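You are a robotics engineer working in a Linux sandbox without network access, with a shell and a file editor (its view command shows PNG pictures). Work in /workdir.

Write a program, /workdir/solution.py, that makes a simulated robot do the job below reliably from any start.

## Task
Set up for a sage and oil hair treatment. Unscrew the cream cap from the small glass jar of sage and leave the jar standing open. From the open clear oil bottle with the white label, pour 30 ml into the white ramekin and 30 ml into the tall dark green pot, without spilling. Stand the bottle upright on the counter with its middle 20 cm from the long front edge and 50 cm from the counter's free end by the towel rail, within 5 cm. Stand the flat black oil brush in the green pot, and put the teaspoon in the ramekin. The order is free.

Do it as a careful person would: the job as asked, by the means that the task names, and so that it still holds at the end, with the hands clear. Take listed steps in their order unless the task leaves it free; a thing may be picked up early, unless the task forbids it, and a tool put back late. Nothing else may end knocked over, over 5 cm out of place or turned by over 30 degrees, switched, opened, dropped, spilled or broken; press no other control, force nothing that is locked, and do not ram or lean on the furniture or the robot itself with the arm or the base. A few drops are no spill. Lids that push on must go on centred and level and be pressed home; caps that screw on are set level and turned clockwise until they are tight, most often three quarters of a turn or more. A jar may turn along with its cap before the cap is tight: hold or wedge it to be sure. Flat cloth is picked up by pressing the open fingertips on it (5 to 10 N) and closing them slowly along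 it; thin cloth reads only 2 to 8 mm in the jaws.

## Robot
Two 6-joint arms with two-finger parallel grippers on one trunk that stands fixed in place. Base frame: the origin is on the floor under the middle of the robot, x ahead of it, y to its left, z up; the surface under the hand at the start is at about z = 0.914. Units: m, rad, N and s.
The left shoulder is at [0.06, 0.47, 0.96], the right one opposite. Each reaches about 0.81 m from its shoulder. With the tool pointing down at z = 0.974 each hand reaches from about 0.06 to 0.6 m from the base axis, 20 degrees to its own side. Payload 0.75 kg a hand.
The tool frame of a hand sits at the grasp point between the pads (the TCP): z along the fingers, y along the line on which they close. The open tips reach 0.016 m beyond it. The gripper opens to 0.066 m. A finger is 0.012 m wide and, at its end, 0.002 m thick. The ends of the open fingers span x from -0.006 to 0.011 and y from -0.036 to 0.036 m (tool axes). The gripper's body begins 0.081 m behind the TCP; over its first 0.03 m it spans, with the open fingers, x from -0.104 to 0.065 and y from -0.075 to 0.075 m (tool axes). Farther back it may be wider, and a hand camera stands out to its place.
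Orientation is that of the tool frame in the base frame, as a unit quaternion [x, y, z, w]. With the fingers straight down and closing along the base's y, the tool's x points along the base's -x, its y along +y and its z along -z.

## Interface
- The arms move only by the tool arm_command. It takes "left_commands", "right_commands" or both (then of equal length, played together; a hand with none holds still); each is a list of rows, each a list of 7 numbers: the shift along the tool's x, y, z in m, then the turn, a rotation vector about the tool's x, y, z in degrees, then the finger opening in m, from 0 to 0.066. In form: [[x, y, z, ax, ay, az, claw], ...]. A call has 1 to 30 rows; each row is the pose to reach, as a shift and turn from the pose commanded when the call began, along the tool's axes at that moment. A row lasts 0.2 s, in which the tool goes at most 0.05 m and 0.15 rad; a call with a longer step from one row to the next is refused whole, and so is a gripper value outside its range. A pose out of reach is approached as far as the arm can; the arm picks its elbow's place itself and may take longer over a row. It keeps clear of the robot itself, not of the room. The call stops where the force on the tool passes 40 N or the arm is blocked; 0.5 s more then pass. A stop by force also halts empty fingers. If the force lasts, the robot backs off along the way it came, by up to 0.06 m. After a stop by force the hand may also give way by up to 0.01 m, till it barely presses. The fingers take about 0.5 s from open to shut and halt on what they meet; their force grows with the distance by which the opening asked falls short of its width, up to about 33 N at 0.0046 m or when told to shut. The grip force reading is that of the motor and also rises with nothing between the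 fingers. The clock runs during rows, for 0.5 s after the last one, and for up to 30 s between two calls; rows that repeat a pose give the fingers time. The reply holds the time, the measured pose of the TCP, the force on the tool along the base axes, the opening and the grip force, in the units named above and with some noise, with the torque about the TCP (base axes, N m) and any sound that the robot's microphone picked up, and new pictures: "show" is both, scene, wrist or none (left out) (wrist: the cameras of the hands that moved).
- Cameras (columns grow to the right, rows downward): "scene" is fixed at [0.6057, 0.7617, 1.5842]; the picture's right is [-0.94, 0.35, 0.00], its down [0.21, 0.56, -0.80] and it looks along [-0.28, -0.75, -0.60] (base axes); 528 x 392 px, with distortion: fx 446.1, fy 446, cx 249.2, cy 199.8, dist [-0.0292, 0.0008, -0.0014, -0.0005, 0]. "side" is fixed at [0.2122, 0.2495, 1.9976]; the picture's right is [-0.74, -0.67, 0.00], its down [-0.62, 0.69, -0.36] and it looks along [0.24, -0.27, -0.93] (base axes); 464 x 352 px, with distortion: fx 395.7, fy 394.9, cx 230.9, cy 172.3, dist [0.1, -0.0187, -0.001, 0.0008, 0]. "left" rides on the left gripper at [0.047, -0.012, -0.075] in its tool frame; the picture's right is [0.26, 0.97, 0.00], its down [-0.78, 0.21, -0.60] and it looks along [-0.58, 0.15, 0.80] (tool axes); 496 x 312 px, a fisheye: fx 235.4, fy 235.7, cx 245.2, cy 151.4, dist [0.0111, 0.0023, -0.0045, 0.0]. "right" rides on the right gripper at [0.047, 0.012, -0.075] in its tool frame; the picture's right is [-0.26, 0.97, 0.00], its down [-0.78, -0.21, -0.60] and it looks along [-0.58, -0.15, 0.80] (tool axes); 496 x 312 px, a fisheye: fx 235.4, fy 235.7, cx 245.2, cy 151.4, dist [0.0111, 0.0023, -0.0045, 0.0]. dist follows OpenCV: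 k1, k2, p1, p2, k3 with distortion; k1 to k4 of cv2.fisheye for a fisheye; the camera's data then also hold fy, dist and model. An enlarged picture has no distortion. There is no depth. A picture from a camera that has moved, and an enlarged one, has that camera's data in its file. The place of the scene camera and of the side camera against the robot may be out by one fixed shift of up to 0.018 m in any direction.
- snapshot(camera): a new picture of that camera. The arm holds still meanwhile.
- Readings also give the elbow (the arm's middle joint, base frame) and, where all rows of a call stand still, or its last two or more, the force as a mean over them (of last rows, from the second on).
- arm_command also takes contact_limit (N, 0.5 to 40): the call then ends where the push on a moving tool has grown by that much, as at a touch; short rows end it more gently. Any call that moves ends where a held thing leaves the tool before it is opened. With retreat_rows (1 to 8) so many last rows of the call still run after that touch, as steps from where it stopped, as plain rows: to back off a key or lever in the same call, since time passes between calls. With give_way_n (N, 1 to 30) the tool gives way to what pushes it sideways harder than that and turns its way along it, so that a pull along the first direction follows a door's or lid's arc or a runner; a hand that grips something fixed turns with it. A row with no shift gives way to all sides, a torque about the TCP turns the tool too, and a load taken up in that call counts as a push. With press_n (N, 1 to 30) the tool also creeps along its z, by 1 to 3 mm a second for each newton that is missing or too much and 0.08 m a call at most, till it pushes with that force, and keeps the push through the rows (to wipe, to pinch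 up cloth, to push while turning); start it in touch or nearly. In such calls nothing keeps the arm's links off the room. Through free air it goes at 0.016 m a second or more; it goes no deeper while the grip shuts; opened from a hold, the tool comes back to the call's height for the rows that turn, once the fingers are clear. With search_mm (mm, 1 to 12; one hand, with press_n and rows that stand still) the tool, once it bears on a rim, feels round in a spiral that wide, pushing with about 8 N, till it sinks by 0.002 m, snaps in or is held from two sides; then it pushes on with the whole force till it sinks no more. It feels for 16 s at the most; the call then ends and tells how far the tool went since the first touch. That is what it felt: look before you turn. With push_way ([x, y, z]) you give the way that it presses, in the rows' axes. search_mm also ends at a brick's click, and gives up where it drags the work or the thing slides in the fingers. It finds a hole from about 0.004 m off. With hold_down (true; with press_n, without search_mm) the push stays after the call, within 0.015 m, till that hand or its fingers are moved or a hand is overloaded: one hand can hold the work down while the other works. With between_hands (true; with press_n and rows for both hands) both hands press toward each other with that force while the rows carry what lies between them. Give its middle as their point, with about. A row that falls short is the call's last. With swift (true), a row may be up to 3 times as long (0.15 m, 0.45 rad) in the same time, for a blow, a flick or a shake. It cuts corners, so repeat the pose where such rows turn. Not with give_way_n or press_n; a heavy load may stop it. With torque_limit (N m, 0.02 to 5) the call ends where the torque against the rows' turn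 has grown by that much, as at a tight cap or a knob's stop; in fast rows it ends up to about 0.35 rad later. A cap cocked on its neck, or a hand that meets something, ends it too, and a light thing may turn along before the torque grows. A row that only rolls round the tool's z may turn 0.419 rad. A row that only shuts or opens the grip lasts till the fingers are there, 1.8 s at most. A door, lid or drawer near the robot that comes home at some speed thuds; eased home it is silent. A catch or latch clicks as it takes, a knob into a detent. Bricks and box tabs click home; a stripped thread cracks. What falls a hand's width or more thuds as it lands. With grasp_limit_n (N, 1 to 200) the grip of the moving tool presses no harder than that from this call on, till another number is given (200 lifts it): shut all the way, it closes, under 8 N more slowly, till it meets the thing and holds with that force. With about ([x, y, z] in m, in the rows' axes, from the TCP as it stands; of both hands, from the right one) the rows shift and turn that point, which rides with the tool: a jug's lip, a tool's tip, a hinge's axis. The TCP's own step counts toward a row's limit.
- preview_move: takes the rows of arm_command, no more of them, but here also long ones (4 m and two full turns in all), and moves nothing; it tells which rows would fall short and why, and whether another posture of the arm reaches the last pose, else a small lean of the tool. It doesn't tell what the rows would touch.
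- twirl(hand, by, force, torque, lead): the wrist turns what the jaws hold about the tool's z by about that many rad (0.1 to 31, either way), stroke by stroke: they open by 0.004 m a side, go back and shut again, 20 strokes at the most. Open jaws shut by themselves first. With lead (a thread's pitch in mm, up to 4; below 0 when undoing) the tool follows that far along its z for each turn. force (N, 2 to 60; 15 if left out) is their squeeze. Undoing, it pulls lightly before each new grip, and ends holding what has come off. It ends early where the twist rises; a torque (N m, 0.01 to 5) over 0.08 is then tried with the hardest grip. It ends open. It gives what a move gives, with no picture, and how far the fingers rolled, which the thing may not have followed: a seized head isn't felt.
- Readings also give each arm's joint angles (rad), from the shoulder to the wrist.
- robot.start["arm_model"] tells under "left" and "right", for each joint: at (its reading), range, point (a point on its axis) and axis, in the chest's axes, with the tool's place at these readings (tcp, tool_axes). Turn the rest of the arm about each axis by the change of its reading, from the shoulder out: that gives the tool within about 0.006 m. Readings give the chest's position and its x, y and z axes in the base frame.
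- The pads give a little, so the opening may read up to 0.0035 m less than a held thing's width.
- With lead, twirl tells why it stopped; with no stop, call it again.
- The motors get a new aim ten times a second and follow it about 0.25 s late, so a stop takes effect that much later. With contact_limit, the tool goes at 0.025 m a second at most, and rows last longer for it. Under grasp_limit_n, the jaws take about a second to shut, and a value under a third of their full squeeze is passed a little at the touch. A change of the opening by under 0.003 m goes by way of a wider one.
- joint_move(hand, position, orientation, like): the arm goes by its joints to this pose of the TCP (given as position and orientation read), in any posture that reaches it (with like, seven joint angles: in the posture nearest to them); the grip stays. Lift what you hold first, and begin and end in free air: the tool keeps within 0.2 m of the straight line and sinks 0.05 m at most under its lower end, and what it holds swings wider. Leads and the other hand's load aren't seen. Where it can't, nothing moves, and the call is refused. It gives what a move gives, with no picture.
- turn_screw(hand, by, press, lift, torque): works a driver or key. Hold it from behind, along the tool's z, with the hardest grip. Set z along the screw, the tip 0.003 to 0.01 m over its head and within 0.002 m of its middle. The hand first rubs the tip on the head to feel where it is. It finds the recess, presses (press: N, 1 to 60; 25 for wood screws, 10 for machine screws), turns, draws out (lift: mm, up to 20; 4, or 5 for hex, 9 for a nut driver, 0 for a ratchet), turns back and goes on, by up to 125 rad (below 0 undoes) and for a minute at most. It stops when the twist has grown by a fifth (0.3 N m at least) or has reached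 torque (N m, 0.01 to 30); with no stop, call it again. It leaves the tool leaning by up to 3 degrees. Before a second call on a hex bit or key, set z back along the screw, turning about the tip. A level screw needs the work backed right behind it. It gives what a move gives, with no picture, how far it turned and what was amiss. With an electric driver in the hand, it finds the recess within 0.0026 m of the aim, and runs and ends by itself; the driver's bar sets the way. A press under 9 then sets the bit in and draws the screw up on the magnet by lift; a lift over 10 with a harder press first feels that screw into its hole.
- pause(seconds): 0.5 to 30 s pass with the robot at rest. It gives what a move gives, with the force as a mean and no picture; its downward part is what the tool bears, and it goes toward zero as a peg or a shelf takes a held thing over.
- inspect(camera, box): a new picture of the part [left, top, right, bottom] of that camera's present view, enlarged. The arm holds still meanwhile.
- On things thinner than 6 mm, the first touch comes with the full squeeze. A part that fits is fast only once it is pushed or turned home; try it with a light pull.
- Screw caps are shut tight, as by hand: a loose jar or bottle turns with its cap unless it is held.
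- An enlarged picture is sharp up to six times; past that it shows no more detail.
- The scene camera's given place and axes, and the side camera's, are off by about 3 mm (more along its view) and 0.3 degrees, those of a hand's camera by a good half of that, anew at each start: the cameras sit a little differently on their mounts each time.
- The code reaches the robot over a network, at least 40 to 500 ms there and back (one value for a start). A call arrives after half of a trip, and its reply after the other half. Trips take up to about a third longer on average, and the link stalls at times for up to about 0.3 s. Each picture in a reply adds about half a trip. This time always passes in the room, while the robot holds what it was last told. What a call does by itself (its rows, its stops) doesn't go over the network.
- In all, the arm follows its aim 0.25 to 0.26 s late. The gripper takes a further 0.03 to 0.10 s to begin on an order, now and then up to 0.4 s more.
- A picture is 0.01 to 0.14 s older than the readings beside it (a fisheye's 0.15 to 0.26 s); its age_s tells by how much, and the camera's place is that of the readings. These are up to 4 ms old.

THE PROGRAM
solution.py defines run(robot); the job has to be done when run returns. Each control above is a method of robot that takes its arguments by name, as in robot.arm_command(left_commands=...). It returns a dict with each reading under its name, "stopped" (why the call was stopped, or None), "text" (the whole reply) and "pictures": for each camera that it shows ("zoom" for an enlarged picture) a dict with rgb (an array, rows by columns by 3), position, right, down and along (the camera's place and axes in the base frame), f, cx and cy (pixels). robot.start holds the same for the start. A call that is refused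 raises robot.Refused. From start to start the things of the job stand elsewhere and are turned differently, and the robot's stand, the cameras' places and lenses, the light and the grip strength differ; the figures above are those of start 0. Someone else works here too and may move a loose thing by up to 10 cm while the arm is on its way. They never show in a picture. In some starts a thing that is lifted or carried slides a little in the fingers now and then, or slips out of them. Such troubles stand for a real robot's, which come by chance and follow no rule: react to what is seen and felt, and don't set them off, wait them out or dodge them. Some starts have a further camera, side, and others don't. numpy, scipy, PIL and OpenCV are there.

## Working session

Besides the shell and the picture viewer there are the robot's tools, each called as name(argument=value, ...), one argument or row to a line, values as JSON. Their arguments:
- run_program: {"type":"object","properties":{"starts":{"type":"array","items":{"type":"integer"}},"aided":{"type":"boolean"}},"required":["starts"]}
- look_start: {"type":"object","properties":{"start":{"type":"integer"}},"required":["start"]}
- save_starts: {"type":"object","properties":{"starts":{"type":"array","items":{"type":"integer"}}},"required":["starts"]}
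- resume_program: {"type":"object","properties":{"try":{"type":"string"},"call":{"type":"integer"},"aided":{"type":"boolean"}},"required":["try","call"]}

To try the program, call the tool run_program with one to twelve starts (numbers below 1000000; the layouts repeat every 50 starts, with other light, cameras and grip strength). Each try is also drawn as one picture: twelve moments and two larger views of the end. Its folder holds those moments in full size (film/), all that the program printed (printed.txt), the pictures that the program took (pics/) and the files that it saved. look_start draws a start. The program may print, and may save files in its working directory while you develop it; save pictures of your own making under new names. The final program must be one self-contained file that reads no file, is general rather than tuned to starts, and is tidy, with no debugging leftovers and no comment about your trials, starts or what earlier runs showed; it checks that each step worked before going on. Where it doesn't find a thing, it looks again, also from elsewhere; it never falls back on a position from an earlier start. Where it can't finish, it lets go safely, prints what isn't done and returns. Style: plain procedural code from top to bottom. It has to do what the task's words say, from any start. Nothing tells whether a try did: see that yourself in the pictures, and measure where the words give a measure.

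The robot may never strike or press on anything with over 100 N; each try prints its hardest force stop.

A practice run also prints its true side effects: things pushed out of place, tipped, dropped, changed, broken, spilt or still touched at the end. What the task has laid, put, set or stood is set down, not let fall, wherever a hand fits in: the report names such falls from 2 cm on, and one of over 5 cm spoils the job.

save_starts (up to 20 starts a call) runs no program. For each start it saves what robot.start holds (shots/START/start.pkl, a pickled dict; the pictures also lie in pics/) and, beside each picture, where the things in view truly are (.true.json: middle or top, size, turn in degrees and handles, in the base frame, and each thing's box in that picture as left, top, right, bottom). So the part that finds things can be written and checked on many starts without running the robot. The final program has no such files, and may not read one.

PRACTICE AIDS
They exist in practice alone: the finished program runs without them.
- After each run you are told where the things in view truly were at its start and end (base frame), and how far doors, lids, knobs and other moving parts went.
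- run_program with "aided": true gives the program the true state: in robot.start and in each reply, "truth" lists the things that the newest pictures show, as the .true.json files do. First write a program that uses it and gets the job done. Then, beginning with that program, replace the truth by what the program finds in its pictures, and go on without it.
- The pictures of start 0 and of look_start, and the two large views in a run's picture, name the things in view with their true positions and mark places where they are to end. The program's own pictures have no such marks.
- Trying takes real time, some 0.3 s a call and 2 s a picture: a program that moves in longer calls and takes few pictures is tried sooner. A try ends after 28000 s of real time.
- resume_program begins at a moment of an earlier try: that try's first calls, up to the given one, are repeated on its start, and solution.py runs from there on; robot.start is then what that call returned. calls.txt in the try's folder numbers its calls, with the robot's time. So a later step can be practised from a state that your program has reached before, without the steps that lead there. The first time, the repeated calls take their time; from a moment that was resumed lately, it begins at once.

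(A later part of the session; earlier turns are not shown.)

```bash
cd /workdir; cat src/g_task.py | head -c 29000
```

```text
# ---------------------------------------------------------------- picking up and putting down

OPENING = {"bottle": OPEN, "jar": OPEN, "open jar": OPEN, "cap": OPEN, "brush": 0.034, "spoon": 0.03}
BACK_OFF = shift(0, 0, np.array([-0.07, -0.035, 0.0]))
CIRCLE = np.arange(24) * np.pi / 12


def handle_grasps(places):
    """Tool poses, in a flat thing's frame, with the fingertips on the counter at these places along its handle."""
    x, yaw, lean = combos(places, [0, np.pi], rad(np.arange(-48, 49, 12)))
    poses = shift(x, 0, 0.006 * np.abs(np.sin(lean)) - 0.001) @ aim(yaw, np.pi / 2 + lean) @ shift(0, 0, -0.016)
    return poses, 40 * np.abs(x - places[0]) + 0.3 * yaw + 2.5 * lean ** 2


# For each thing: tool poses in its frame, and their costs.
GRASPS = {
    "bottle": (np.r_[shift(0, 0, 0.05) @ aim(np.arange(36) * np.pi / 18, rad(22)) @ shift(0, 0, 0.006),
                     shift(0, 0, 0.078) @ aim(CIRCLE, rad(45)) @ shift(0, 0, 0.003)], np.repeat([0, 4], [36, 24])),
    "jar": (shift(0, 0, 0.093) @ aim(*combos(CIRCLE, rad([80, 65, 50]))), 0),
    "open jar": (shift(0, 0, 0.078) @ aim(*combos(CIRCLE, rad([80, 65, 50]))), 0),
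    "spoon": handle_grasps((-0.04, -0.054, -0.02, 0.005)),
    "brush": handle_grasps((-0.04, -0.06, -0.085, -0.005, 0.03)),
}


def reach(hand, plan, look, claw=None):
    """Goes to the start of the plan's cheapest option and looks, until what it sees leaves that option the best."""
    look_over()
    for looks in range(8):
        cost, q = plan()
        miss = np.nan_to_num(inv(tool_pose(hand)) @ tool_pose(hand, q[:, 0]) - np.eye(4), nan=1)
        here = (norm(miss[:, :3, 3], axis=1) < 0.018) & (norm(miss[:, :3, :3], axis=(1, 2)) < 0.2) & (looks > 0)
        best = (cost - 1.5 * looks * here).argmin()
        if np.isinf(cost[best]):
            raise GiveUp(f"the {hand} hand has no room or reach")
        if here[best]:
            return best, q[best]
        travel(hand, q[best, 0], claw)
        look()
    raise GiveUp("the things keep moving")


def rate_grasps(hand, name, poses, grasps, way_in=BACK_OFF):
    """The cost of each grasp (last axis) of the thing at each of the poses, and the postures."""
    tools = poses[..., None, :, :] @ grasps
    runs = np.concatenate([tools.reshape(-1, 1, 4, 4) @ way_in, shift(0, 0, 0.03) @ tools.reshape(-1, 1, 4, 4)], 1)
    cost, q = rate(hand, runs, OPENING[name], None, (name, "counter"))
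    return cost.reshape(tools.shape[:-2]), q


def grasp(hand, name, grasps, extra=lambda: 0, way_in=BACK_OFF):
    """Shuts the fingers on the thing with the best of the grasps. Gives the thing's pose in the tool frame."""
    def plan():
        cost, q = rate_grasps(hand, name, S.place[name], grasps, way_in)
        return cost + extra(), q

    best, _ = reach(hand, plan, lambda: look_at(name, hand), OPENING[name])
    target = S.place[name] @ grasps[best]
    glide(hand, target @ way_in[0], tolerance=0.005)
    glide(hand, target @ shift(0, 0, -0.018 if name in FLAT else -0.04))
    look_at(name, hand)
    moved = (S.place[name] @ grasps[best] - target)[:3, 3]
    if norm(moved) > 0.012:
        raise GiveUp(f"the {name} has been moved")
    target = shift(moved) @ target
    if name in FLAT:
        touch_down(hand, target)
    else:
        glide(hand, target @ shift(0, 0, -0.03), rounds=2)
        glide(hand, target, step=0.004, tolerance=0.003, rounds=1)
    short = (inv(tool_pose(hand)) @ target)[:3, 3] * [1, 0, 1]
    if not 0.5 * WIDTH[name] < fingers(hand, 0) < WIDTH[name] + 0.006:
        raise GiveUp(f"the fingers missed the {name}")
    return shift(short) @ inv(target) @ S.place[name]


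def lift(hand):
    glide(hand, shift(0, 0, 0.03) @ tool_pose(hand), step=0.005, tolerance=0.005)
    look_in_hand(hand)


def pick(hand, name, suits=lambda grips: 0):
    """Picks the thing up and lifts it a little. suits gives the cost of going on with each pose in the tool frame."""
    grasps, awkward = GRASPS[name]
    S.held[hand] = (name, grasp(hand, name, grasps, lambda: awkward + suits(inv(grasps))))
    S.origin.setdefault(name, S.place.pop(name))
    lift(hand)


def pick_cost(hand, name, poses, suits=lambda grips: 0):
    grasps, awkward = GRASPS[name]
    extra = awkward + suits(inv(grasps)) + np.zeros(len(grasps))
    usable = extra < 20
    return (rate_grasps(hand, name, poses, grasps[usable])[0] + extra[usable]).min(-1, initial=np.inf)


def rate_put(hand, load, targets, rise=0.03, touch=("counter",)):
    """The cost of lowering the load to each target from above and of drawing the open hand back."""
    tools = (targets @ inv(load[1]))[:, None]
    cost, q = rate_postures(hand, shift(0, 0, np.array([rise, rise / 2, 0])) @ tools, WIDTH[load[0]], load, touch)
    usable = np.isfinite(cost).any(0)
    cost[:, usable] += rate_postures(hand, tools[usable] @ BACK_OFF[::-1], OPENING[load[0]], None, touch)[0]
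    return cheaper(cost / 2, q)


def hover(hand, options, rise=0.03, into=None):
    """Brings the load over the best of the targets that options() gives with their costs. Gives the tool's pose for it."""
    def plan():
        targets, extra = options()
        cost, q = rate_put(hand, S.held[hand], targets, rise, ("counter", into))
        return cost + extra, q

    def look():
        picture = look_in_hand(hand)
        if into is None:
            look_over()
        else:
            check_place(into, [picture])

    best, _ = reach(hand, plan, look)
    target = options()[0][best] @ inv(S.held[hand][1])
    glide(hand, shift(0, 0, rise) @ target)
    return target


def let_go(hand, claw):
    """Opens the fingers and draws them straight back, as far as the arm allows."""
    fingers(hand, claw)
    for distance in (0.07, 0.05, 0.03):
        pose = tool_pose(hand) @ shift(0, 0, -distance)
        if within_limits(nearest(postures(hand, pose), joints(hand)), rad(1)):
            glide(hand, pose, tolerance=0.01)
            return


def release(hand):
    name, grip = S.held.pop(hand)
    pose = tool_pose(hand) @ grip
    if name in ROUND:
        pose = shift(*pose[:2, 3], COUNTER) @ spin(2, np.arctan2(pose[1, 0], pose[0, 0]))
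    S.place[name] = pose
    let_go(hand, OPENING[name])


def put_down(hand, options):
    touch_down(hand, hover(hand, options))
    release(hand)


def standing_on(spots):
    """Poses of a thing on each of the spots, turned every way."""
    return (shift(spots)[:, None] @ spin(2, CIRCLE)).reshape(-1, 4, 4)


def set_aside(hand, taker=None, suits=lambda grips: 0):
    """Sets the held thing down on a free spot close by; with a taker, so that this hand can pick it up well."""
    name = S.held[hand][0]
    x, y = combos(S.edge + np.arange(0.06, 0.26, 0.03), S.end - np.arange(0.08, 0.9, 0.03))
    spots = np.stack([x, y, np.full(len(x), COUNTER)], -1)
    spots = spots[room_clearance(spots[:, None] + 0.005 * UP, np.zeros(1), {"counter": 1}) > 0.035]
    if "jar" in S.origin:
        spots = spots[norm(spots - S.origin["jar"][:3, 3], axis=1) > 0.08]
    far = norm(spots - tool_pose(hand)[:3, 3], axis=1)
    for user in {hand, taker or hand}:
        far += 10 * np.maximum(0, norm(spots - SHOULDER[user], axis=1) - (0.55 if name in FLAT else 0.66))
    found, costs = np.zeros((0, 4, 4)), np.zeros(0)
    for batch in np.array_split(np.argsort(far), 5):
        targets, cost = standing_on(spots[batch]), np.repeat(far[batch], len(CIRCLE))
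        putting = rate_put(hand, S.held[hand], targets)[0]
        usable = (putting < 8) & (apply(targets, body_balls(name)[:, :3])[..., 0].min(1) > S.edge + 0.02)
        if taker and usable.any():
            cost[usable] += pick_cost(taker, name, targets[usable], suits)
        found, costs = np.r_[found, targets[usable]], np.r_[costs, cost[usable]]
        if (cost + putting)[usable].min(initial=np.inf) < 3:
            break
    best = np.argsort(costs)[:150]
    if not np.isfinite(costs).any():
        raise GiveUp(f"there is no room to set the {name} down")
    put_down(hand, lambda: (found[best], costs[best]))


def fetch(hand, name, suits=lambda grips: 0):
    """Gets the thing into this hand in a way that suits, if need be by setting it down elsewhere first."""
    for _ in range(6):
        if S.held:
            holder = next(iter(S.held))
            if holder == hand and np.min(suits(S.held[hand][1][None])) < 9:
                return
            set_aside(holder, hand, suits)
            if holder != hand:
                park(holder)
            continue
        need(name)
        cost = {taker: pick_cost(taker, name, S.place[name]) for taker in HANDS}
        if pick_cost(hand, name, S.place[name], suits) < min(cost.values()) + np.min(suits(inv(GRASPS[name][0]))) + 4:
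            pick(hand, name, suits)
        else:
            pick(min(HANDS, key=lambda taker: cost[taker] + (taker != hand)), name)
    raise GiveUp(f"the {name} cannot be taken as needed")


# ---------------------------------------------------------------- the oil

PORTION, SHORTFALL = 30.0, 1.5
SPOUT = np.array([(0, 0, BOTTLE_TOP + 0.008)])


def pouring_cost(grips):
    """The fingers should be nearly level, and their camera see the label's marks and, through its gap, the oil."""
    angle, unfit = np.degrees(window_angle(grips)), (grips[..., 2, 2] < -0.55) | by_neck(grips)
    return 30 * unfit + S.label_known * np.interp(angle, [12, 20, 32, 45, 55, 75, 85, 92, 96], [11, 6, 3, 0.6, 0, 0, 1.5, 6, 11])


def roll_for(tool, grip, tilt, side):
    """The roll of the wrist, to this side, that gives the bottle the tilt."""
    up, axis = tool[..., 2, :3], grip[:3, 2]
    along, across = up[..., :2] @ axis[:2], up[..., 1] * axis[0] - up[..., 0] * axis[1]
    swing = np.arccos(np.clip((np.cos(tilt) - up[..., 2] * axis[2]) / np.hypot(along, across), -1, 1))
    return np.arctan2(across, along) + side * swing


def pour_options(hand, name, grip, tilt):
    """Places beside the vessel from which a roll of the wrist alone brings the bottle's mouth over it."""
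    turn, side, lift = combos(rad(np.arange(-70, 71, 10)), [-1, 1], [0.0, 0.015, 0.03])
    vessel = S.place[name][:3, 3]
    ahead = inv(grip)[:3, 2]
    tools = spin(2, heading(hand, vessel) + turn - np.arctan2(ahead[1], ahead[0])) @ inv(grip)
    roll = roll_for(tools, grip, tilt, side)
    tipped = tools @ spin(2, roll) @ grip
    lip = apply(tipped, SPOUT)[:, 0]
    tools = shift(vessel + np.outer(HEIGHT[name] + 0.036 + lift, UP) - lip) @ tools
    runs = tools[:, None] @ shift(0, 0, -0.06 * np.eye(8)[0]) @ spin(2, np.outer(roll, np.r_[0, np.linspace(0, 1.03, 7)]))
    cost, q = rate(hand, runs, WIDTH["bottle"], ("bottle", grip))
    return cost + 100 * lift, q


def pouring_hand(name):
    grip = inv(GRASPS["bottle"][0][0])
    cost = {hand: pour_options(hand, name, grip, rad(90))[0].min() for hand in HANDS}
    return min(HANDS, key=lambda hand: cost[hand] + 3 * (hand != next(iter(S.held), "right")))


def mouth_miss(hand, name, side):
    """How far from the vessel's middle a roll of the wrist would bring the oil down."""
    tool, grip = tool_pose(hand), S.held[hand][1]
    tipped = tool @ spin(2, roll_for(tool, grip, tilt_for(10), side)) @ grip
    return norm((apply(tipped, SPOUT)[0] - S.place[name][:3, 3])[:2])


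def tip(hand, amount, side):
    """Rolls the bottle over until about this amount has run out, and back. Gives its tilt and the time it had it."""
    upright = joints(hand)[5] + roll_for(tool_pose(hand), S.held[hand][1], 0.0, 0)
    for short, speed in ((rad(9), 35), (0, 9)):
        roll_to(hand, joints(hand)[5] + roll_for(tool_pose(hand), S.held[hand][1], tilt_for(amount) - short, side), speed)
    tilt, times = np.arccos((tool_pose(hand) @ S.held[hand][1])[2, 2]), np.arange(0.5, 8, 0.1)
    seconds = times[np.abs(outflow(tilt + S.tilt_error, times) - amount).argmin()]
    call("pause", seconds=float(seconds))
    roll_to(hand, upright)
    call("pause", seconds=2.0)
    return tilt, seconds


def pour_some(hand, name, amount, side):
    """Pours about this amount, reads from the level how much it was and learns from that. Gives the hand's picture."""
    S.filling, before = name, S.oil
    tilt, seconds = tip(hand, amount, side)
    errors = S.tilt_error + rad(np.linspace(-2, 2, 201))
    amounts = outflow(tilt + errors, seconds)
    picture = look_in_hand(hand)
    read_oil(hand, picture, before - amounts[-1] - 2, before - amounts[0] + 2)
    gone = before - S.oil
    S.tilt_error = errors[np.argmin(((amounts - gone) / (0.8 + 0.08 * gone)) ** 2 + ((errors - errors[100]) / rad(0.3)) ** 2)]
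    return picture


def pour(name):
    """Pours the portion in ever smaller goes."""
    def look():
        check_place(name, [look_in_hand(hand)])

    if S.poured[name] > PORTION - SHORTFALL:
        return
    need(name)
    hand = pouring_hand(name)
    fetch(hand, "bottle", pouring_cost)
    side = None
    for _ in range(16):
        missing = PORTION - S.poured[name]
        if side is None or mouth_miss(hand, name, side) > 0.008:
            tilt = tilt_for(missing) if S.oil else rad(86)
            _, q = reach(hand, lambda: pour_options(hand, name, S.held[hand][1], tilt), look)
            glide(hand, tool_pose(hand, q[1]), tolerance=0.002)
            side, picture = np.sign(q[-1, 5] - q[1, 5]), look_in_hand(hand)
            read_oil(hand, picture, *((S.oil - (35 if S.filling else 6), S.oil + 6) if S.oil else (95, 145)))
        else:
            picture = pour_some(hand, name, 0.6 * (missing + 1), side)
        if S.poured[name] > PORTION - SHORTFALL:
            return
        check_place(name, [picture])
    raise GiveUp("the oil does not run as it should")


def bottle_goal():
    return np.array([S.edge + 0.2, S.end - 0.5, COUNTER])


def near_goal(goal, turns):
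    """Poses of a thing at and round its goal, turned by these angles, and their costs."""
    x, y, turn = combos(np.arange(-2, 3) * 0.0125, np.arange(-2, 3) * 0.0125, turns)
    off = np.hypot(x, y)
    return (shift(x, y, 0) @ goal @ spin(2, turn))[off < 0.03], (off[off < 0.03] / 0.012) ** 2


def stand_bottle():
    targets, cost = near_goal(shift(bottle_goal()), CIRCLE)
    for _ in range(3):
        if "bottle" in S.place:
            check_place("bottle")
            if norm(S.place["bottle"][:3, 3] - bottle_goal()) < 0.037:
                return
        hand = next(iter(S.held), "right")
        if hand == "left" and (rate_put(hand, S.held[hand], targets)[0] + cost).min() > 5:
            hand = "right"
        fetch(hand, "bottle")
        put_down(hand, lambda: (targets, cost))
        park(hand)
    raise GiveUp("the bottle does not stay at its place")


# ---------------------------------------------------------------- the spoon and the brush

def spoon_targets():
    """The bowl on the ramekin's floor near the far wall and the handle just over the rim, with each pose's cost."""
    yaw, roll = combos(np.arange(18) * np.pi / 9, rad([0, -20, 20, -38, 38, -55, 55]))
    bowl = shift(S.place["ramekin"][:3, 3]) @ spin(2, yaw) @ shift(0.008, 0, 0.024)
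    return bowl @ spin(1, rad(30)) @ spin(0, roll) @ shift(-0.046, 0, -0.009), 2.5 * roll ** 2


def brush_targets():
    """The bristles on the pot's floor and the handle leaning toward the rim, with each pose's cost."""
    yaw, lean = combos(np.arange(24) * np.pi / 12, [1, -1])
    foot = shift(S.place["pot"][:3, 3]) @ spin(2, yaw) @ shift(0.007 * lean, 0, 0.012)
    return foot @ spin(1, np.pi / 2 - lean * rad(11)) @ shift(-0.1, 0, -0.004), 0.3 * (lean < 0)


def put_costs(hand, name, targets, rise=0.03, into=None):
    """The function that gives, for poses of the thing in the tool frame, the cost of putting it on the best target."""
    poses, extra = targets
    touch = ("counter", into, name)
    return lambda grips: (np.array([(rate_put(hand, (name, grip), poses, rise, touch)[0] + extra).min() for grip in grips])
                          + (name == "brush") * sight_cost(grips))


def enters_pot(hand, pose):
    """Tells whether the brush's bristles are seen over the pot's opening, and again inside it after a first dip."""
    for dip in (0.0, 0.035):
        glide(hand, shift(0, 0, -dip) @ pose, step=0.006, tolerance=0.003)
        seen = see_bristles(hand, hand_picture(hand))
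        end = apply(tool_pose(hand) @ S.held[hand][1], [(BRUSH_END, 0, 0.005)])[0]
        if not seen or norm((end - S.place["pot"][:3, 3])[:2]) > 0.016 + 0.2 * dip:
            glide(hand, pose, tolerance=0.005)
            return False
    return True


def put_into(hand, vessel, targets, rise):
    for _ in range(3):
        target = hover(hand, targets, rise, vessel)
        if vessel != "pot" or enters_pot(hand, shift(0, 0, rise) @ target):
            break
    else:
        raise GiveUp("the brush does not find the pot's opening")
    glide(hand, shift(0, 0, 0.012) @ target, rounds=3)
    glide(hand, target, step=0.004, rounds=0)
    pressed = tool_pose(hand)[2, 3] - target[2, 3] - 0.003
    if pressed > 0.002:
        glide(hand, shift(0, 0, pressed) @ tool_pose(hand), rounds=0)
    release(hand)


def stow(name, vessel, targets, rise):
    """Puts the spoon in the ramekin or the brush in the pot. If it is nowhere on the counter, it may be in there."""
    need(vessel)
    if name not in S.stowed and (name in S.place or search(name)):
        suits = {hand: put_costs(hand, name, targets(), rise, vessel) for hand in HANDS}
        hand = min(HANDS, key=lambda hand: min(pick_cost(hand, name, S.place[name], suits[hand]),
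                                               5 + suits[hand](inv(GRASPS[name][0])).min()))
        fetch(hand, name, suits[hand])
        put_into(hand, vessel, targets, rise)
        S.stowed.add(name)
        park(hand)
    pictures = close_ups(S.place[vessel])
    track(vessel, pictures)
    pose, clearness = leaning_in(name, vessel, pictures)
    if clearness < LEANING_CLEAR[name] + 0.18:
        pictures += look_down_on(S.place[vessel])
        pose, clearness = leaning_in(name, vessel, pictures)
        fallen = find(name, pictures, S.place[vessel], CLEAR[name] + 0.15)
        if fallen is not None:
            S.place[name] = fallen
            S.stowed.discard(name)
        if fallen is not None or clearness < LEANING_CLEAR[name]:
            raise GiveUp(f"the {name} is not seen in the {vessel}")
    S.place[name] = pose
    S.stowed.add(name)


# ---------------------------------------------------------------- the jar

JAR_HOLDS = shift(0, 0, 0.04) @ aim(np.arange(72) * np.pi / 36, 0) @ shift(0, 0, 0.004)
CAP_GRASPS = shift(0, 0, 0.101) @ aim(CIRCLE, np.pi / 2)
CAP_WAY_IN = shift(0, 0, np.array([-0.04, 0.0]))


def rate_workplace(poses):
    """The cost of holding the jar level from beyond the counter's edge with the left hand, and of turning its cap."""
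    return (rate_grasps("left", "jar", poses, JAR_HOLDS)[0].min(-1)
            + rate_grasps("right", "jar", poses, CAP_GRASPS, CAP_WAY_IN)[0].min(-1))


def unscrew():
    """The right hand turns the cap stroke by stroke and tries to lift it, until it comes and the jar stays."""
    def rise():
        return tool_pose("right")[2, 3] - tool_pose("left")[2, 3]

    seat, hold = (S.place["jar"] @ CAP_GRASPS[0])[:3, 3], tool_pose("left")
    for _ in range(4):
        fingers("right", OPEN)
        roll_to("right", HIGHEST[5] - rad(7), 40)
        back = -tool_pose("right")[:2, 0]
        glide("right", shift(seat) @ aim(np.arctan2(back[1], back[0]), np.pi / 2), step=0.004, rounds=3)
        if fingers("right", 0) < WIDTH["cap"] - 0.008:
            raise GiveUp("the fingers missed the cap")
        roll_to("right", LOWEST[5] + rad(7), 30)
        before = rise()
        glide("right", shift(0, 0, 0.025) @ tool_pose("right"), step=0.002, rounds=0)
        if rise() - before > 0.016 and S.reply["right_finger_gap"] > WIDTH["cap"] - 0.008:
            glide("left", hold, step=0.003, tolerance=0.003, rounds=1)
            return
    raise GiveUp("the cap does not come off")


def take_cap_off():
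    """The right hand stands the jar at the front edge, the left holds it there and the right unscrews the cap."""
    def options():
        x, y = combos(S.edge + np.array([0.036, 0.046]), np.arange(-0.26, 0.12, 0.02))
        spots = np.stack([x, y, np.full(len(x), COUNTER)], -1)
        return standing_on(spots), np.repeat(rate_workplace(shift(spots)) - 60 * (x - x[0]), len(CIRCLE))

    need("jar")
    if not S.loosened and rate_workplace(S.place["jar"]) > 8:
        pick("right", "jar")
        put_down("right", options)
    grasp("left", "jar", JAR_HOLDS)
    grasp("right", "jar", CAP_GRASPS, way_in=CAP_WAY_IN)
    S.loosened = True
    unscrew()
    S.opened = True
    S.held["right"] = ("cap", inv(CAP_GRASPS[0]) @ shift(0, 0, JAR_TOP - CAP_HEIGHT))
    S.place["open jar"] = S.place.pop("jar")
    glide("right", shift(0, 0, 0.015) @ tool_pose("right"), step=0.004, rounds=0)
    let_go("left", OPEN)
    park("left")
    set_aside("right")
    park("right")


def open_jar():
    """Takes the cap off, unless it lies on the counter or the jar is seen without it."""
    if S.opened and "cap" not in S.place:
        need("open jar")
        if refit("jar", close_ups(S.place["open jar"]), S.place["open jar"])[1] > CLEAR["jar"] + 0.2:
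            S.opened, S.place["jar"] = False, S.place.pop("open jar")
    if not S.opened:
        take_cap_off()
    if "cap" in S.place:
        check_place("cap")


def return_jar():
    """Stands the open jar where it stood, turned as it was."""
    if not S.opened:
        raise GiveUp("its cap is still on")
    for _ in range(3):
        need("open jar")
        check_place("open jar")
        if "jar" not in S.origin or norm(S.place["open jar"][:3, 3] - S.origin["jar"][:3, 3]) < 0.035:
            return
        targets = near_goal(S.origin["jar"], rad([0, -10, 10]))
        pick("right", "open jar", put_costs("right", "open jar", targets))
        put_down("right", lambda: targets)
        park("right")
    raise GiveUp("the jar does not stay at its place")


# ---------------------------------------------------------------- the job

def recover():
    """Sets down what the hands hold and draws them back."""
    for hand in HANDS[::-1]:
        for first in (True, False, False):
            try:
                if hand in S.held:
                    if first:
                        lift(hand)
                    set_aside(hand)
                elif tool_pose(hand)[2, 3] < COUNTER + 0.12:
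                    let_go(hand, min(OPEN, S.reply[hand + "_finger_gap"] + 0.025))
                park(hand)
                break
            except S.troubles as reason:
                print(f"The {hand} hand cannot be drawn back: {reason}.")


def attempt(text, step, *arguments, tries=4):
    """Tries a step a few times. Tells whether it worked."""
    for _ in range(tries):
        try:
            step(*arguments)
            return True
        except S.troubles as reason:
            print(f"While trying to {text}: {reason}.")
            recover()
    return False


def run(robot):
    vars(S).update(robot=robot, reply=robot.start, troubles=(GiveUp, robot.Refused, ValueError, LookupError),
                   command={}, pull={}, claw={hand: OPEN for hand in HANDS}, map_placed=False,
                   error={hand: np.zeros(9) for hand in HANDS}, sightings={hand: [] for hand in HANDS},
                   place={}, held={}, lost={}, origin={}, stowed=set(), loosened=False, opened=False,
                   label_known=False, oil=None, filling=None, tilt_error=0.0, poured=dict.fromkeys(VESSELS, 0.0))
    for hand in HANDS:
        restart_command(hand)
        S.pull[hand] *= 0
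    if not attempt("survey the counter", survey):
        print("Not done: the whole job.")
        return
    for name in THINGS:
        attempt(f"find the {name}", need, name, tries=1)
    vessels = sorted(VESSELS, key=lambda name: S.place[name][1, 3] if name in S.place else 1)
    steps = [(f"pour 30 ml into the {name}", pour, name) for name in vessels] + [
        ("stand the bottle at its place", stand_bottle),
        ("put the teaspoon in the ramekin", stow, "spoon", "ramekin", spoon_targets, 0.05),
        ("unscrew the jar's cap", open_jar),
        ("put the jar back", return_jar),
        ("stand the brush in the pot", stow, "brush", "pot", brush_targets, 0.105)]
    for step in steps:
        attempt(*step)
    # A step that is done only checks its result, so this round is the final look.
    undone = [step[0] for step in steps if not attempt(*step, tries=2)]
    recover()
    print("Not done: " + "; ".join(undone) + "." if undone else "All done.")
```

```bash
cd /workdir; cat src/c_see.py src/e_oil.py
```

```text
# ---------------------------------------------------------------- cameras and the map of the counter

MAP_CORNER, MAP_SIZE, MAP_STEP = np.array([0.15, -0.8]), (720, 1360), 0.001


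def camera_pose(picture):
    pose = shift(picture["position"])
    axes = np.stack([picture["right"], picture["down"], picture["along"]], 1)
    pose[:3, :3] = Rotation.from_matrix(axes).as_matrix()
    return pose


def project(picture, points):
    """Pixels of points in the picture, which holds its camera's true pose under "pose"."""
    local = (np.asarray(points) - picture["pose"][:3, 3]) @ picture["pose"][:3, :3]
    x, y, z = local[..., 0], local[..., 1], local[..., 2]
    k = picture.get("dist")
    if picture.get("model") == "fisheye":
        off_axis = np.hypot(x, y) + 1e-12
        angle = np.minimum(np.arctan2(off_axis, z), 1.6)
        scale = angle * np.polyval([k[3], k[2], k[1], k[0], 1], angle ** 2) / off_axis
        x, y = x * scale, y * scale
    else:
        x, y = x / np.maximum(z, 1e-3), y / np.maximum(z, 1e-3)
        if k is not None:
            r2 = np.minimum(x * x + y * y, 1.5)
            gain = 1 + r2 * (k[0] + r2 * (k[1] + r2 * k[4]))
            x, y = (x * gain + 2 * k[2] * x * y + k[3] * (r2 + 2 * x * x),
                    y * gain + 2 * k[3] * x * y + k[2] * (r2 + 2 * y * y))
    return np.stack([picture["cx"] + picture["f"] * x, picture["cy"] + picture.get("fy", picture["f"]) * y], -1)


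def sample(picture, image, points):
    """The image's values at a two-dimensional array of points, and which of the points are in the picture."""
    pixels = project(picture, points).astype(np.float32)
    height, width = image.shape[:2]
    seen = (pixels[..., 0] > 1) & (pixels[..., 0] < width - 2) & (pixels[..., 1] > 1) & (pixels[..., 1] < height - 2)
    return cv2.remap(image, pixels, None, cv2.INTER_LINEAR), seen


def pixel_size(picture, points):
    """The length on a level surface that one pixel covers at these points."""
    ray = points - picture["pose"][:3, 3]
    return (ray ** 2).sum(-1) / picture["f"] / np.maximum(-ray[..., 2], 1e-3)


def blur(image, sigma):
    return cv2.GaussianBlur(image, (0, 0), sigma)


def shrink(mask, size):
    return cv2.erode(mask.astype(np.uint8), np.ones((size, size))) > 0


def bare_wood(picture):
    return shrink((picture["colours"][..., SOLID] < 0.5) & (open_view(picture, None) > 0.5), 5)


def grain(values, mask):
    """The fine pattern of the values inside the mask, with even contrast."""
    mask = mask.astype(np.float32)

    def mean(image, sigma):
        return blur(image * mask, sigma) / (blur(mask, sigma) + 1e-4)

    detail = (mean(values, 1.2) - mean(values, 4.8)) * mask
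    return detail / np.sqrt(mean(detail ** 2, 9.6) + 0.03 ** 2)


def map_grid(cell):
    x, y = [MAP_CORNER[i] + MAP_STEP * (np.arange(MAP_SIZE[i] // cell) * cell + (cell - 1) / 2) for i in (0, 1)]
    return np.stack([*np.meshgrid(x, y, indexing="ij"), np.full((len(x), len(y)), COUNTER)], -1)


def build_map(pictures):
    """A view of the counter from straight above; its wood grain is what the hand cameras find their place by."""
    grid = map_grid(1)
    total, weight = np.zeros(MAP_SIZE, np.float32), np.zeros(MAP_SIZE, np.float32)
    for picture in pictures:
        image, seen = sample(picture, np.dstack([np.log(picture["rgb"][..., 1] + np.float32(10)), bare_wood(picture)]), grid)
        values, seen = image[..., 0], seen & (image[..., 1] > 0.9)
        shared = seen & (weight > 0)
        if shared.sum() > 2000:
            values = values + np.median(total[shared] / weight[shared] - values[shared])
        inside = np.minimum(cv2.distanceTransform(seen.astype(np.uint8), cv2.DIST_L2, 3) / 20, 1)
        trust = (inside * (MAP_STEP / pixel_size(picture, grid)) ** 4).astype(np.float32)
        total += values * trust
        weight += trust
    wood = (weight > 0) & (grid[..., 0] > S.edge + 0.008) & (grid[..., 1] < S.end - 0.005)
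    S.map = {}
    for cell in (4, 2, 1):
        values, mask = [cv2.resize(image, None, fx=1 / cell, fy=1 / cell, interpolation=cv2.INTER_AREA)
                        for image in (total / (weight + 1e-12), wood.astype(np.float32))]
        S.map[cell] = (grain(values, mask > 0.9), mask > 0.9, map_grid(cell))


def register(picture, search=False):
    """Moves the picture's pose until its wood grain lies on the map's. Gives the match and its area in square cm."""
    source = np.dstack([np.log(picture["rgb"][..., 1] + np.float32(10)), bare_wood(picture)])
    height = picture["pose"][2, 3] - COUNTER
    sources = {cell: blur(source, max(0.3, 0.3 * cell * MAP_STEP * picture["f"] / height)) for cell in S.map}

    def view(pose, cell, window):
        posed, grid = dict(picture, pose=pose), S.map[cell][2][window]
        image, seen = sample(posed, sources[cell], grid)
        mask = seen & (image[..., 1] > 0.9) & (pixel_size(posed, grid) < 0.0025 + 0.0012 * cell)
        return grain(np.ascontiguousarray(image[..., 0]), mask), mask, grid

    pose = picture["pose"]
    rows, columns = np.nonzero(view(pose, 4, np.s_[:, :])[1])
    if len(rows) < 200:
        return 0.0, 0.0
    top, left = max(rows.min() - 5, 0), max(columns.min() - 5, 0)
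    bottom, right = min(rows.max() + 6, MAP_SIZE[0] // 4), min(columns.max() + 6, MAP_SIZE[1] // 4)
    windows = {cell: np.s_[top * 4 // cell:bottom * 4 // cell, left * 4 // cell:right * 4 // cell] for cell in S.map}
    reach = 14 if search else 5
    around = np.pad(S.map[4][0], reach)[top:bottom + 2 * reach, left:right + 2 * reach]
    trials = []
    for turn in zip(*combos(*[rad([-7, -3.5, 0, 3.5, 7] if search else [0])] * 3)):
        trial = shift(pose[:3, 3]) @ twist(np.r_[0, 0, 0, turn]) @ shift(-pose[:3, 3]) @ pose
        pattern = view(trial, 4, windows[4])[0]
        score = cv2.matchTemplate(around, pattern, cv2.TM_CCORR) / (norm(pattern) + 1e-6)
        best = np.array(np.unravel_index(score.argmax(), score.shape))
        trials.append((score.max(), shift(*(best - reach) * 4 * MAP_STEP, 0) @ trial))
    pose = max(trials, key=lambda trial: trial[0])[1]
    for cell, rounds in ((4, 15), (2, 6), (1, 3)):
        wanted, known = S.map[cell][0][windows[cell]], S.map[cell][1][windows[cell]]
        for _ in range(rounds):
            pattern, mask, grid = view(pose, cell, windows[cell])
            mask = shrink(mask & known, 3)
            if mask.sum() < 100:
                return 0.0, 0.0
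            slope = np.stack(np.gradient((pattern + wanted) / 2, cell * MAP_STEP), -1)[mask]
            ray = grid[mask] - pose[:3, 3]
            slope = np.c_[slope, -(slope * ray[:, :2]).sum(1) / ray[:, 2]]
            jacobian = np.c_[slope, np.cross(ray, slope)]
            residual = pattern[mask] - wanted[mask]
            weighted = jacobian.T / (1 + (residual / 0.6) ** 2)
            step = np.linalg.solve(weighted @ jacobian + np.diag([100] * 3 + [10] * 3), weighted @ residual)
            pose = shift(pose[:3, 3]) @ twist(step) @ shift(-pose[:3, 3]) @ pose
            if np.abs(step).max() < 1e-4 * cell:
                break
    picture["pose"] = pose
    return float(np.corrcoef(pattern[mask], wanted[mask])[0, 1]), mask.sum() / 100


def fixed_picture(camera, points=None):
    """A new picture of a fixed camera, enlarged round the points if any are given. None if they are out of view."""
    if points is None:
        picture = call("snapshot", camera=camera)["pictures"][camera]
    else:
        box = box_round(S.fixed[camera], points)
        if box is None:
            return None
        picture = call("inspect", camera=camera, box=box)["pictures"]["zoom"]
    return prepare(dict(picture, camera=camera, pose=S.fixed[camera]["pose"]))


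def box_round(picture, points):
    pixels = project(picture, points).reshape(-1, 2)
    size = np.array(picture["rgb"].shape[1::-1])
    low, high = np.maximum(pixels.min(0) - 2, 0), np.minimum(pixels.max(0) + 2, size)
    return [int(v) for v in (*low, *high)] if (high - low > 12).all() else None


# ---------------------------------------------------------------- calibration of the arms

def sighting_miss(error, hand, q, pose):
    """How far (in about one standard deviation) the arm model with these errors is from a pose seen by the camera."""
    model = links(SHOULDER[hand] + error[6:], q + error[:6])[2]
    turn = Rotation.from_matrix(np.swapaxes(model[..., :3, :3], -1, -2) @ pose[..., :3, :3]).as_rotvec()
    return np.concatenate([(pose[..., :3, 3] - model[..., :3, 3]) / 0.0015, turn / rad(0.4)], -1)


ERROR_SPREAD = np.r_[rad([1.5, 1.0, 1.0, 4.0, 3.0, 3.0]), 0.004, 0.004, 0.004]


def calibrate(hand):
    """Fits the arm's joint offsets to all its sightings; the newest counts most."""
    q, poses, trust = [np.array(column) for column in zip(*S.sightings[hand])]
    trust = trust * np.r_[np.ones(len(q) - 1), 3.0]
    spread = ERROR_SPREAD * np.r_[np.ones(6), np.full(3, 1 if S.map_placed else 4)]

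    def misses(error):
        return np.r_[(sighting_miss(error, hand, q, poses) * trust[:, None]).ravel(), error / spread]

    S.error[hand] = least_squares(misses, S.error[hand], x_scale=spread, loss="soft_l1", f_scale=2).x


def hand_picture(hand):
    """A new picture of a hand's camera. Where it shows enough wood, it also improves the arm's calibration."""
    picture = dict(call("snapshot", camera=hand)["pictures"][hand], camera=hand)
    picture["mount"] = mount = inv(read_pose(hand)) @ camera_pose(picture)
    picture["pose"] = expected = tool_pose(hand) @ mount
    prepare(picture)
    rough = len(S.sightings[hand]) < 4
    for search in (False, True)[not S.sightings[hand]:1 + rough] if expected[2, 2] < -0.2 else ():
        match, area = register(picture, search)
        jump = untwist(inv(expected) @ picture["pose"])
        plausible = rough or (norm(jump[:3]) < 0.015 and norm(jump[3:]) < rad(3))
        if match > 0.7 and area > 60 and plausible:
            S.sightings[hand].append((joints(hand), picture["pose"] @ inv(mount), min(1.0, np.sqrt(area / 400))))
            calibrate(hand)
            if not rough:
                picture["pose"] = tool_pose(hand) @ mount
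            return picture
        picture["pose"] = expected
    return picture


def place_map(pictures):
    """Shifts, turns and scales the map, with the cameras and sightings that go with it, into the robot's frame."""
    middle = np.array([0.5, 0.0, COUNTER])

    def moved(x, pose):
        out = spin(2, x[2]) @ shift(-middle) @ pose
        out[..., :3, 3] = out[..., :3, 3] * (1 + x[3]) + middle + [x[0], x[1], 0]
        return out

    data = {hand: [np.array(column) for column in zip(*S.sightings[hand])] for hand in HANDS}
    spread = np.r_[0.012, 0.012, rad(0.4), 0.012, ERROR_SPREAD, ERROR_SPREAD]

    def misses(x):
        parts = [sighting_miss(error, hand, data[hand][0], moved(x, data[hand][1])) * data[hand][2][:, None]
                 for hand, error in zip(HANDS, x[4:].reshape(2, -1))]
        return np.r_[np.concatenate(parts).ravel(), x / spread]

    x = least_squares(misses, np.zeros(len(spread)), x_scale=spread, loss="soft_l1", f_scale=2).x
    for hand, error in zip(HANDS, x[4:].reshape(2, -1)):
        S.error[hand] = error
        S.sightings[hand] = [(q, moved(x, pose), trust) for q, pose, trust in S.sightings[hand]]
    for picture in pictures:
        picture["pose"] = moved(x, picture["pose"])
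    S.map_placed = True


# ---------------------------------------------------------------- the bottle seen from close by

WINDOW_MIDDLE, WINDOW_HALF = rad(90), rad(65)
BOTTLE_RADIUS, OIL_RADIUS = 0.0242, 0.0228
LOGO_HEIGHT, LOGO_INSIDE, LOGO_OUTSIDE = 0.0679, 0.0068, 0.0093
BOTTLE_FLOOR, LIP_RADIUS = 0.005, 0.009
BOTTLE_INSIDE = np.array([(0.098, OIL_RADIUS), (0.106, 0.0213), (0.114, 0.0173), (0.122, 0.0093), (BOTTLE_TOP, LIP_RADIUS)])
ML_PER_METRE = 1e6 * np.pi * OIL_RADIUS ** 2


def on_wall(angles, heights, radius=BOTTLE_RADIUS):
    return np.stack(np.broadcast_arrays(radius * np.cos(angles), radius * np.sin(angles), heights), -1)


def label_edges(name, eye):
    """The edges of the label, its brown band and its ring (SOLID) and the bottle's fainter sides (PALE), from the eye."""
    def covered(angle):
        return abs(wrap(angle - WINDOW_MIDDLE)) > WINDOW_HALF + 0.05

    facing, half = np.arctan2(eye[1], eye[0]), np.arccos(BOTTLE_RADIUS / norm(eye[:2]))
    heights = np.linspace(LABEL_FOOT, LABEL_TOP, 31)
    lines = [(on_wall(angle, heights), spin(2, angle)[:3, 1], SOLID)
             for angle in WINDOW_MIDDLE + np.array([-1, 1]) * WINDOW_HALF if abs(wrap(angle - facing)) < half - 0.1]
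    for angle in (facing - half, facing + half):
        lines += [(on_wall(angle, part), spin(2, angle)[:3, 0], SOLID if clear and covered(angle) else PALE)
                  for part, clear in ((heights[:5], True), (heights[4:-7], False), (heights[-8:], True))]
    for angle in facing + np.arange(0.1 - half, half - 0.15, 0.05):
        if covered(angle + 0.025):
            lines += [(on_wall(angle + np.array([0, 0.05]), z), UP, SOLID) for z in (LABEL_FOOT, BAND_FOOT, LABEL_TOP)]
    around = np.arange(16)[:, None] * np.pi / 8 + [-0.1, 0.1]
    for radius in (LOGO_INSIDE, LOGO_OUTSIDE):
        angles = WINDOW_MIDDLE + np.pi + radius * np.cos(around) / BOTTLE_RADIUS
        arcs = on_wall(angles, LOGO_HEIGHT + radius * np.sin(around))
        lines += [(arc, np.ones(3), SOLID) for arc in arcs[np.abs(wrap(angles[:, 0] - facing)) < half - 0.3]]
    return edge_points(lines, eye)


def toward_camera(picture, pose):
    """The eye in the bottle's frame, and a frame in the bottle's middle whose x points to it."""
    eye = apply(inv(pose), [picture["pose"][:3, 3]])[0]
    return eye, shift(0, 0, 0.05) @ spin(2, np.arctan2(eye[1], eye[0]))


def find_shoulder(picture, pose):
    """The pose near this one at which the bottle's shoulder and neck show, darker than what is behind, and how clearly."""
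    eye, frame = toward_camera(picture, pose)
    z = np.arange(0.087, BOTTLE_TOP, 0.002)
    radius = np.interp(z, *BOTTLE_INSIDE.T) + 0.001
    slope = np.gradient(radius, z)
    half = np.arccos(np.clip((radius - slope * (z - eye[2])) / norm(eye[:2]), -1, 1))
    sides = [on_wall(np.arctan2(eye[1], eye[0]) + side * half, z, radius) for side in (-1, 1)]
    points, normals, _ = edge_points([(side, side[1:] * [1, 1, 0], PALE) for side in sides], eye)
    moves = np.stack(combos(np.arange(-6, 7) * 0.004, np.arange(-24, 25) * 0.0015, np.arange(-2, 3) * 0.002), -1)
    poses = pose @ frame @ shift(moves) @ inv(frame)
    blue = np.log(picture["even"][..., 2] + 0.05)
    inner, outer = [sample(picture, blue, apply(poses, points + way * 0.0018 * normals))[0] for way in (-1, 1)]
    score = np.clip((outer - inner) / 0.12, -0.2, 1).mean(1) - 2 * np.abs(moves) @ [1, 0.3, 5]
    return poses[score.argmax()], score.max()


def fit_bottle(picture, pose, spread):
    """The bottle's pose in a picture from its side, and how well its edges fit.

    The spread is for shifts toward the camera, across and up, then for turns about these three ways.
    """
    bare = dict(picture, plain=2 * picture["even"], colours=np.ones_like(picture["colours"]),
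                free=np.ones_like(picture["free"]))
    for scale in (1, 0.4):
        frame = toward_camera(picture, pose)[1]
        change, quality, _ = fit("bottle", [(bare, pose)], scale * np.array(spread), frame, label_edges)
        pose = pose @ change
    return pose, quality


def fit_label(picture, pose, expected):
    """Sets the label's edges exactly on the picture's. Gives the pose, the share that fits and how far they were off."""
    spread = np.array([0.003, 0.001, 0.006, rad(0.3), rad(1.5), rad(4)])
    frame, image, first_miss = toward_camera(picture, pose)[1], np.log(picture["even"] + 0.05), None
    for reach in (0.002, 0.0014, 0.001, 0.0008, 0.0008):
        points, normals, kinds = label_edges("bottle", toward_camera(picture, pose)[0])
        points, normals = points[kinds == SOLID], normals[kinds == SOLID]
        offsets = np.linspace(-1, 1, 33) * (reach + 0.0003)
        across, seen = sample(picture, image, apply(pose, points[:, None] + offsets[:, None] * normals[:, None]))
        slope = norm(np.gradient(across, offsets, axis=1), axis=-1) * np.exp(-(offsets / reach) ** 2) + 1e-3
        found, trust = slope ** 4 @ offsets / (slope ** 4).sum(1), np.tanh(slope.max(1) / 200) * seen.all(1)
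        normals = normals @ frame[:3, :3]
        jacobian = np.c_[normals, np.cross(apply(inv(frame), points), normals)]
        drift, step = untwist(inv(expected @ frame) @ pose @ frame), np.zeros(6)
        for _ in range(4):
            weighted = jacobian.T * trust / (1 + (5 * (found - jacobian @ step) / reach) ** 2) / 0.0005 ** 2
            step = np.linalg.solve(weighted @ jacobian + np.diag(spread ** -2), weighted @ found - drift / spread ** 2)
        pose = pose @ frame @ twist(step) @ inv(frame)
        first_miss = first_miss or np.percentile(np.abs(jacobian @ step), 80)
    return pose, (trust * (np.abs(found - jacobian @ step) < 0.0003)).mean(), first_miss


def label_ink(angles, heights):
    """What ink on the label (1) and its absence (-0.3) speak for; 0 where the label leaves a gap."""
    across = np.abs(wrap(angles - WINDOW_MIDDLE - np.pi))
    ring = np.hypot(across * BOTTLE_RADIUS, heights - LOGO_HEIGHT)
    ink = ((heights > BAND_FOOT) & (heights < LABEL_TOP)) | ((ring > LOGO_INSIDE) & (ring < LOGO_OUTSIDE))
    text = sum((across < rad(half)) & (np.abs(heights - z) < 0.0037) for half, z in ((24, 0.0523), (47, 0.04)))
    return np.where(ink, 1.0, np.where(text, 0.5, -0.3)) * (across < np.pi - WINDOW_HALF) * (heights < LABEL_TOP)


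def turn_to_label(picture, pose):
    """The bottle's pose, turned about its axis so that the label's print lies where the picture shows it."""
    eye = toward_camera(picture, pose)[0]
    angles = np.arctan2(eye[1], eye[0]) + rad(np.arange(-64, 65, 2.0))
    heights = np.arange(0.028, 0.0975, 0.001)[:, None]
    green = sample(picture, np.log(picture["even"][..., 1] + 0.03), apply(pose, on_wall(angles, heights)))[0]
    dark = ramp(cv2.dilate(green, np.ones((9, 1)), anchor=(0, 8)) - green, 0.15, 0.65)
    turns = rad(np.arange(0, 360, 2.0))
    ink = label_ink(angles - turns[:, None, None], heights[5:-5])
    score = np.max([(ink * (dark[k:k + ink.shape[1]] - 0.45 * (ink > 0))).sum((1, 2)) for k in range(11)], 0)
    return pose @ spin(2, np.angle(np.exp(1j * turns[score > score.max() - 1]).mean()))


def window_angle(grip):
    """How far the gap in the label is from facing the hand's camera, for poses of the bottle in the tool frame."""
    return np.abs(wrap(np.arctan2(-grip[..., 2, 1], -grip[..., 2, 0]) - WINDOW_MIDDLE))


def oil_level(picture, pose, low, high):
    """How high, from low to high, the oil stands in the nearly upright bottle. None if it does not show.

    The level is an edge right across the label's gap, more amber below. The far side's brown band counts less.
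    """
    eye = toward_camera(picture, pose)[0]
    angles = np.arctan2(eye[1], eye[0]) + rad(np.arange(-55, 56, 1.0))
    angles = angles[np.abs(wrap(angles - WINDOW_MIDDLE)) < WINDOW_HALF - rad(5)]
    if len(angles) < 8:
        return None
    levels = np.arange(low - 0.001, high + 0.001, 0.0002)
    foot = apply(pose, on_wall(angles, 0.0, OIL_RADIUS))
    near = on_wall(angles, levels[:, None] + (pose[2, 3] - foot[:, 2]) / pose[2, 2], OIL_RADIUS)
    ray = near - eye
    far_height = near[..., 2] - 2 * ray[..., 2] * (near * ray)[..., :2].sum(-1) / (ray ** 2)[..., :2].sum(-1)
    wall = sample(picture, np.log(picture["even"] + 0.05), apply(pose, near))[0]
    colour = cv2.blur(np.dstack([3 * (wall[..., 0] - wall[..., 1]), wall[..., 1]]), (3, 3))
    step = -np.gradient(colour, axis=0)
    edge = 0.7 * np.tanh(norm(step, axis=-1) / 0.04) + 0.3 * np.tanh(step[..., 0] / 0.03)
    score = blur(edge * np.where(np.abs(far_height - LABEL_TOP) < 0.004, 0.7, 1), 2.5).mean(1)
    best = (score + 6 * levels).argmax()
    return levels[best] if score[best] > 0.3 else None


def read_oil(hand, picture, least, most):
    """Reads how many millilitres are left in the held bottle. What is gone counts for the vessel being filled."""
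    pose = tool_pose(hand) @ S.held[hand][1]
    level = oil_level(picture, pose, *(BOTTLE_FLOOR + np.array([least, most]) / ML_PER_METRE))
    turned = not S.filling and (inv(pose) @ turn_to_label(picture, pose))[0, 0] < 0.7
    if level is None or fit_label(picture, pose, pose)[1] < (0.92 if turned else 0.65):
        raise GiveUp("the oil's level does not show")
    left = (level - BOTTLE_FLOOR) * ML_PER_METRE
    if S.filling:
        S.poured[S.filling] += S.oil - left
    S.oil, S.filling = left, None


def outflow(tilt, seconds):
    """The millilitres that run out in this time. The flow goes with the square of what stands above the lip."""
    z = np.arange(BOTTLE_FLOOR, BOTTLE_TOP, 0.0005)
    radius, tilt = np.interp(z, *BOTTLE_INSIDE.T), np.asarray(tilt)[..., None]
    fill = np.clip((((BOTTLE_TOP - z) * np.cos(tilt) + 0.0017) / np.sin(tilt) - LIP_RADIUS) / radius, -1, 1)
    kept = 1e6 * 0.0005 * (radius ** 2 * (np.arcsin(fill) + fill * np.sqrt(1 - fill ** 2) + np.pi / 2)).sum(-1)
    excess = np.maximum(S.oil - kept, 0)
    return excess - excess / (1 + 0.0174 * (seconds + 1.25) * excess)


def tilt_for(amount):
    """The tilt, as the arm reads it, at which this many millilitres run out in the usual time."""
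    tilts = rad(np.arange(60, 115, 0.1))
    return np.interp(amount, outflow(tilts, 2.0), tilts) - S.tilt_error
```

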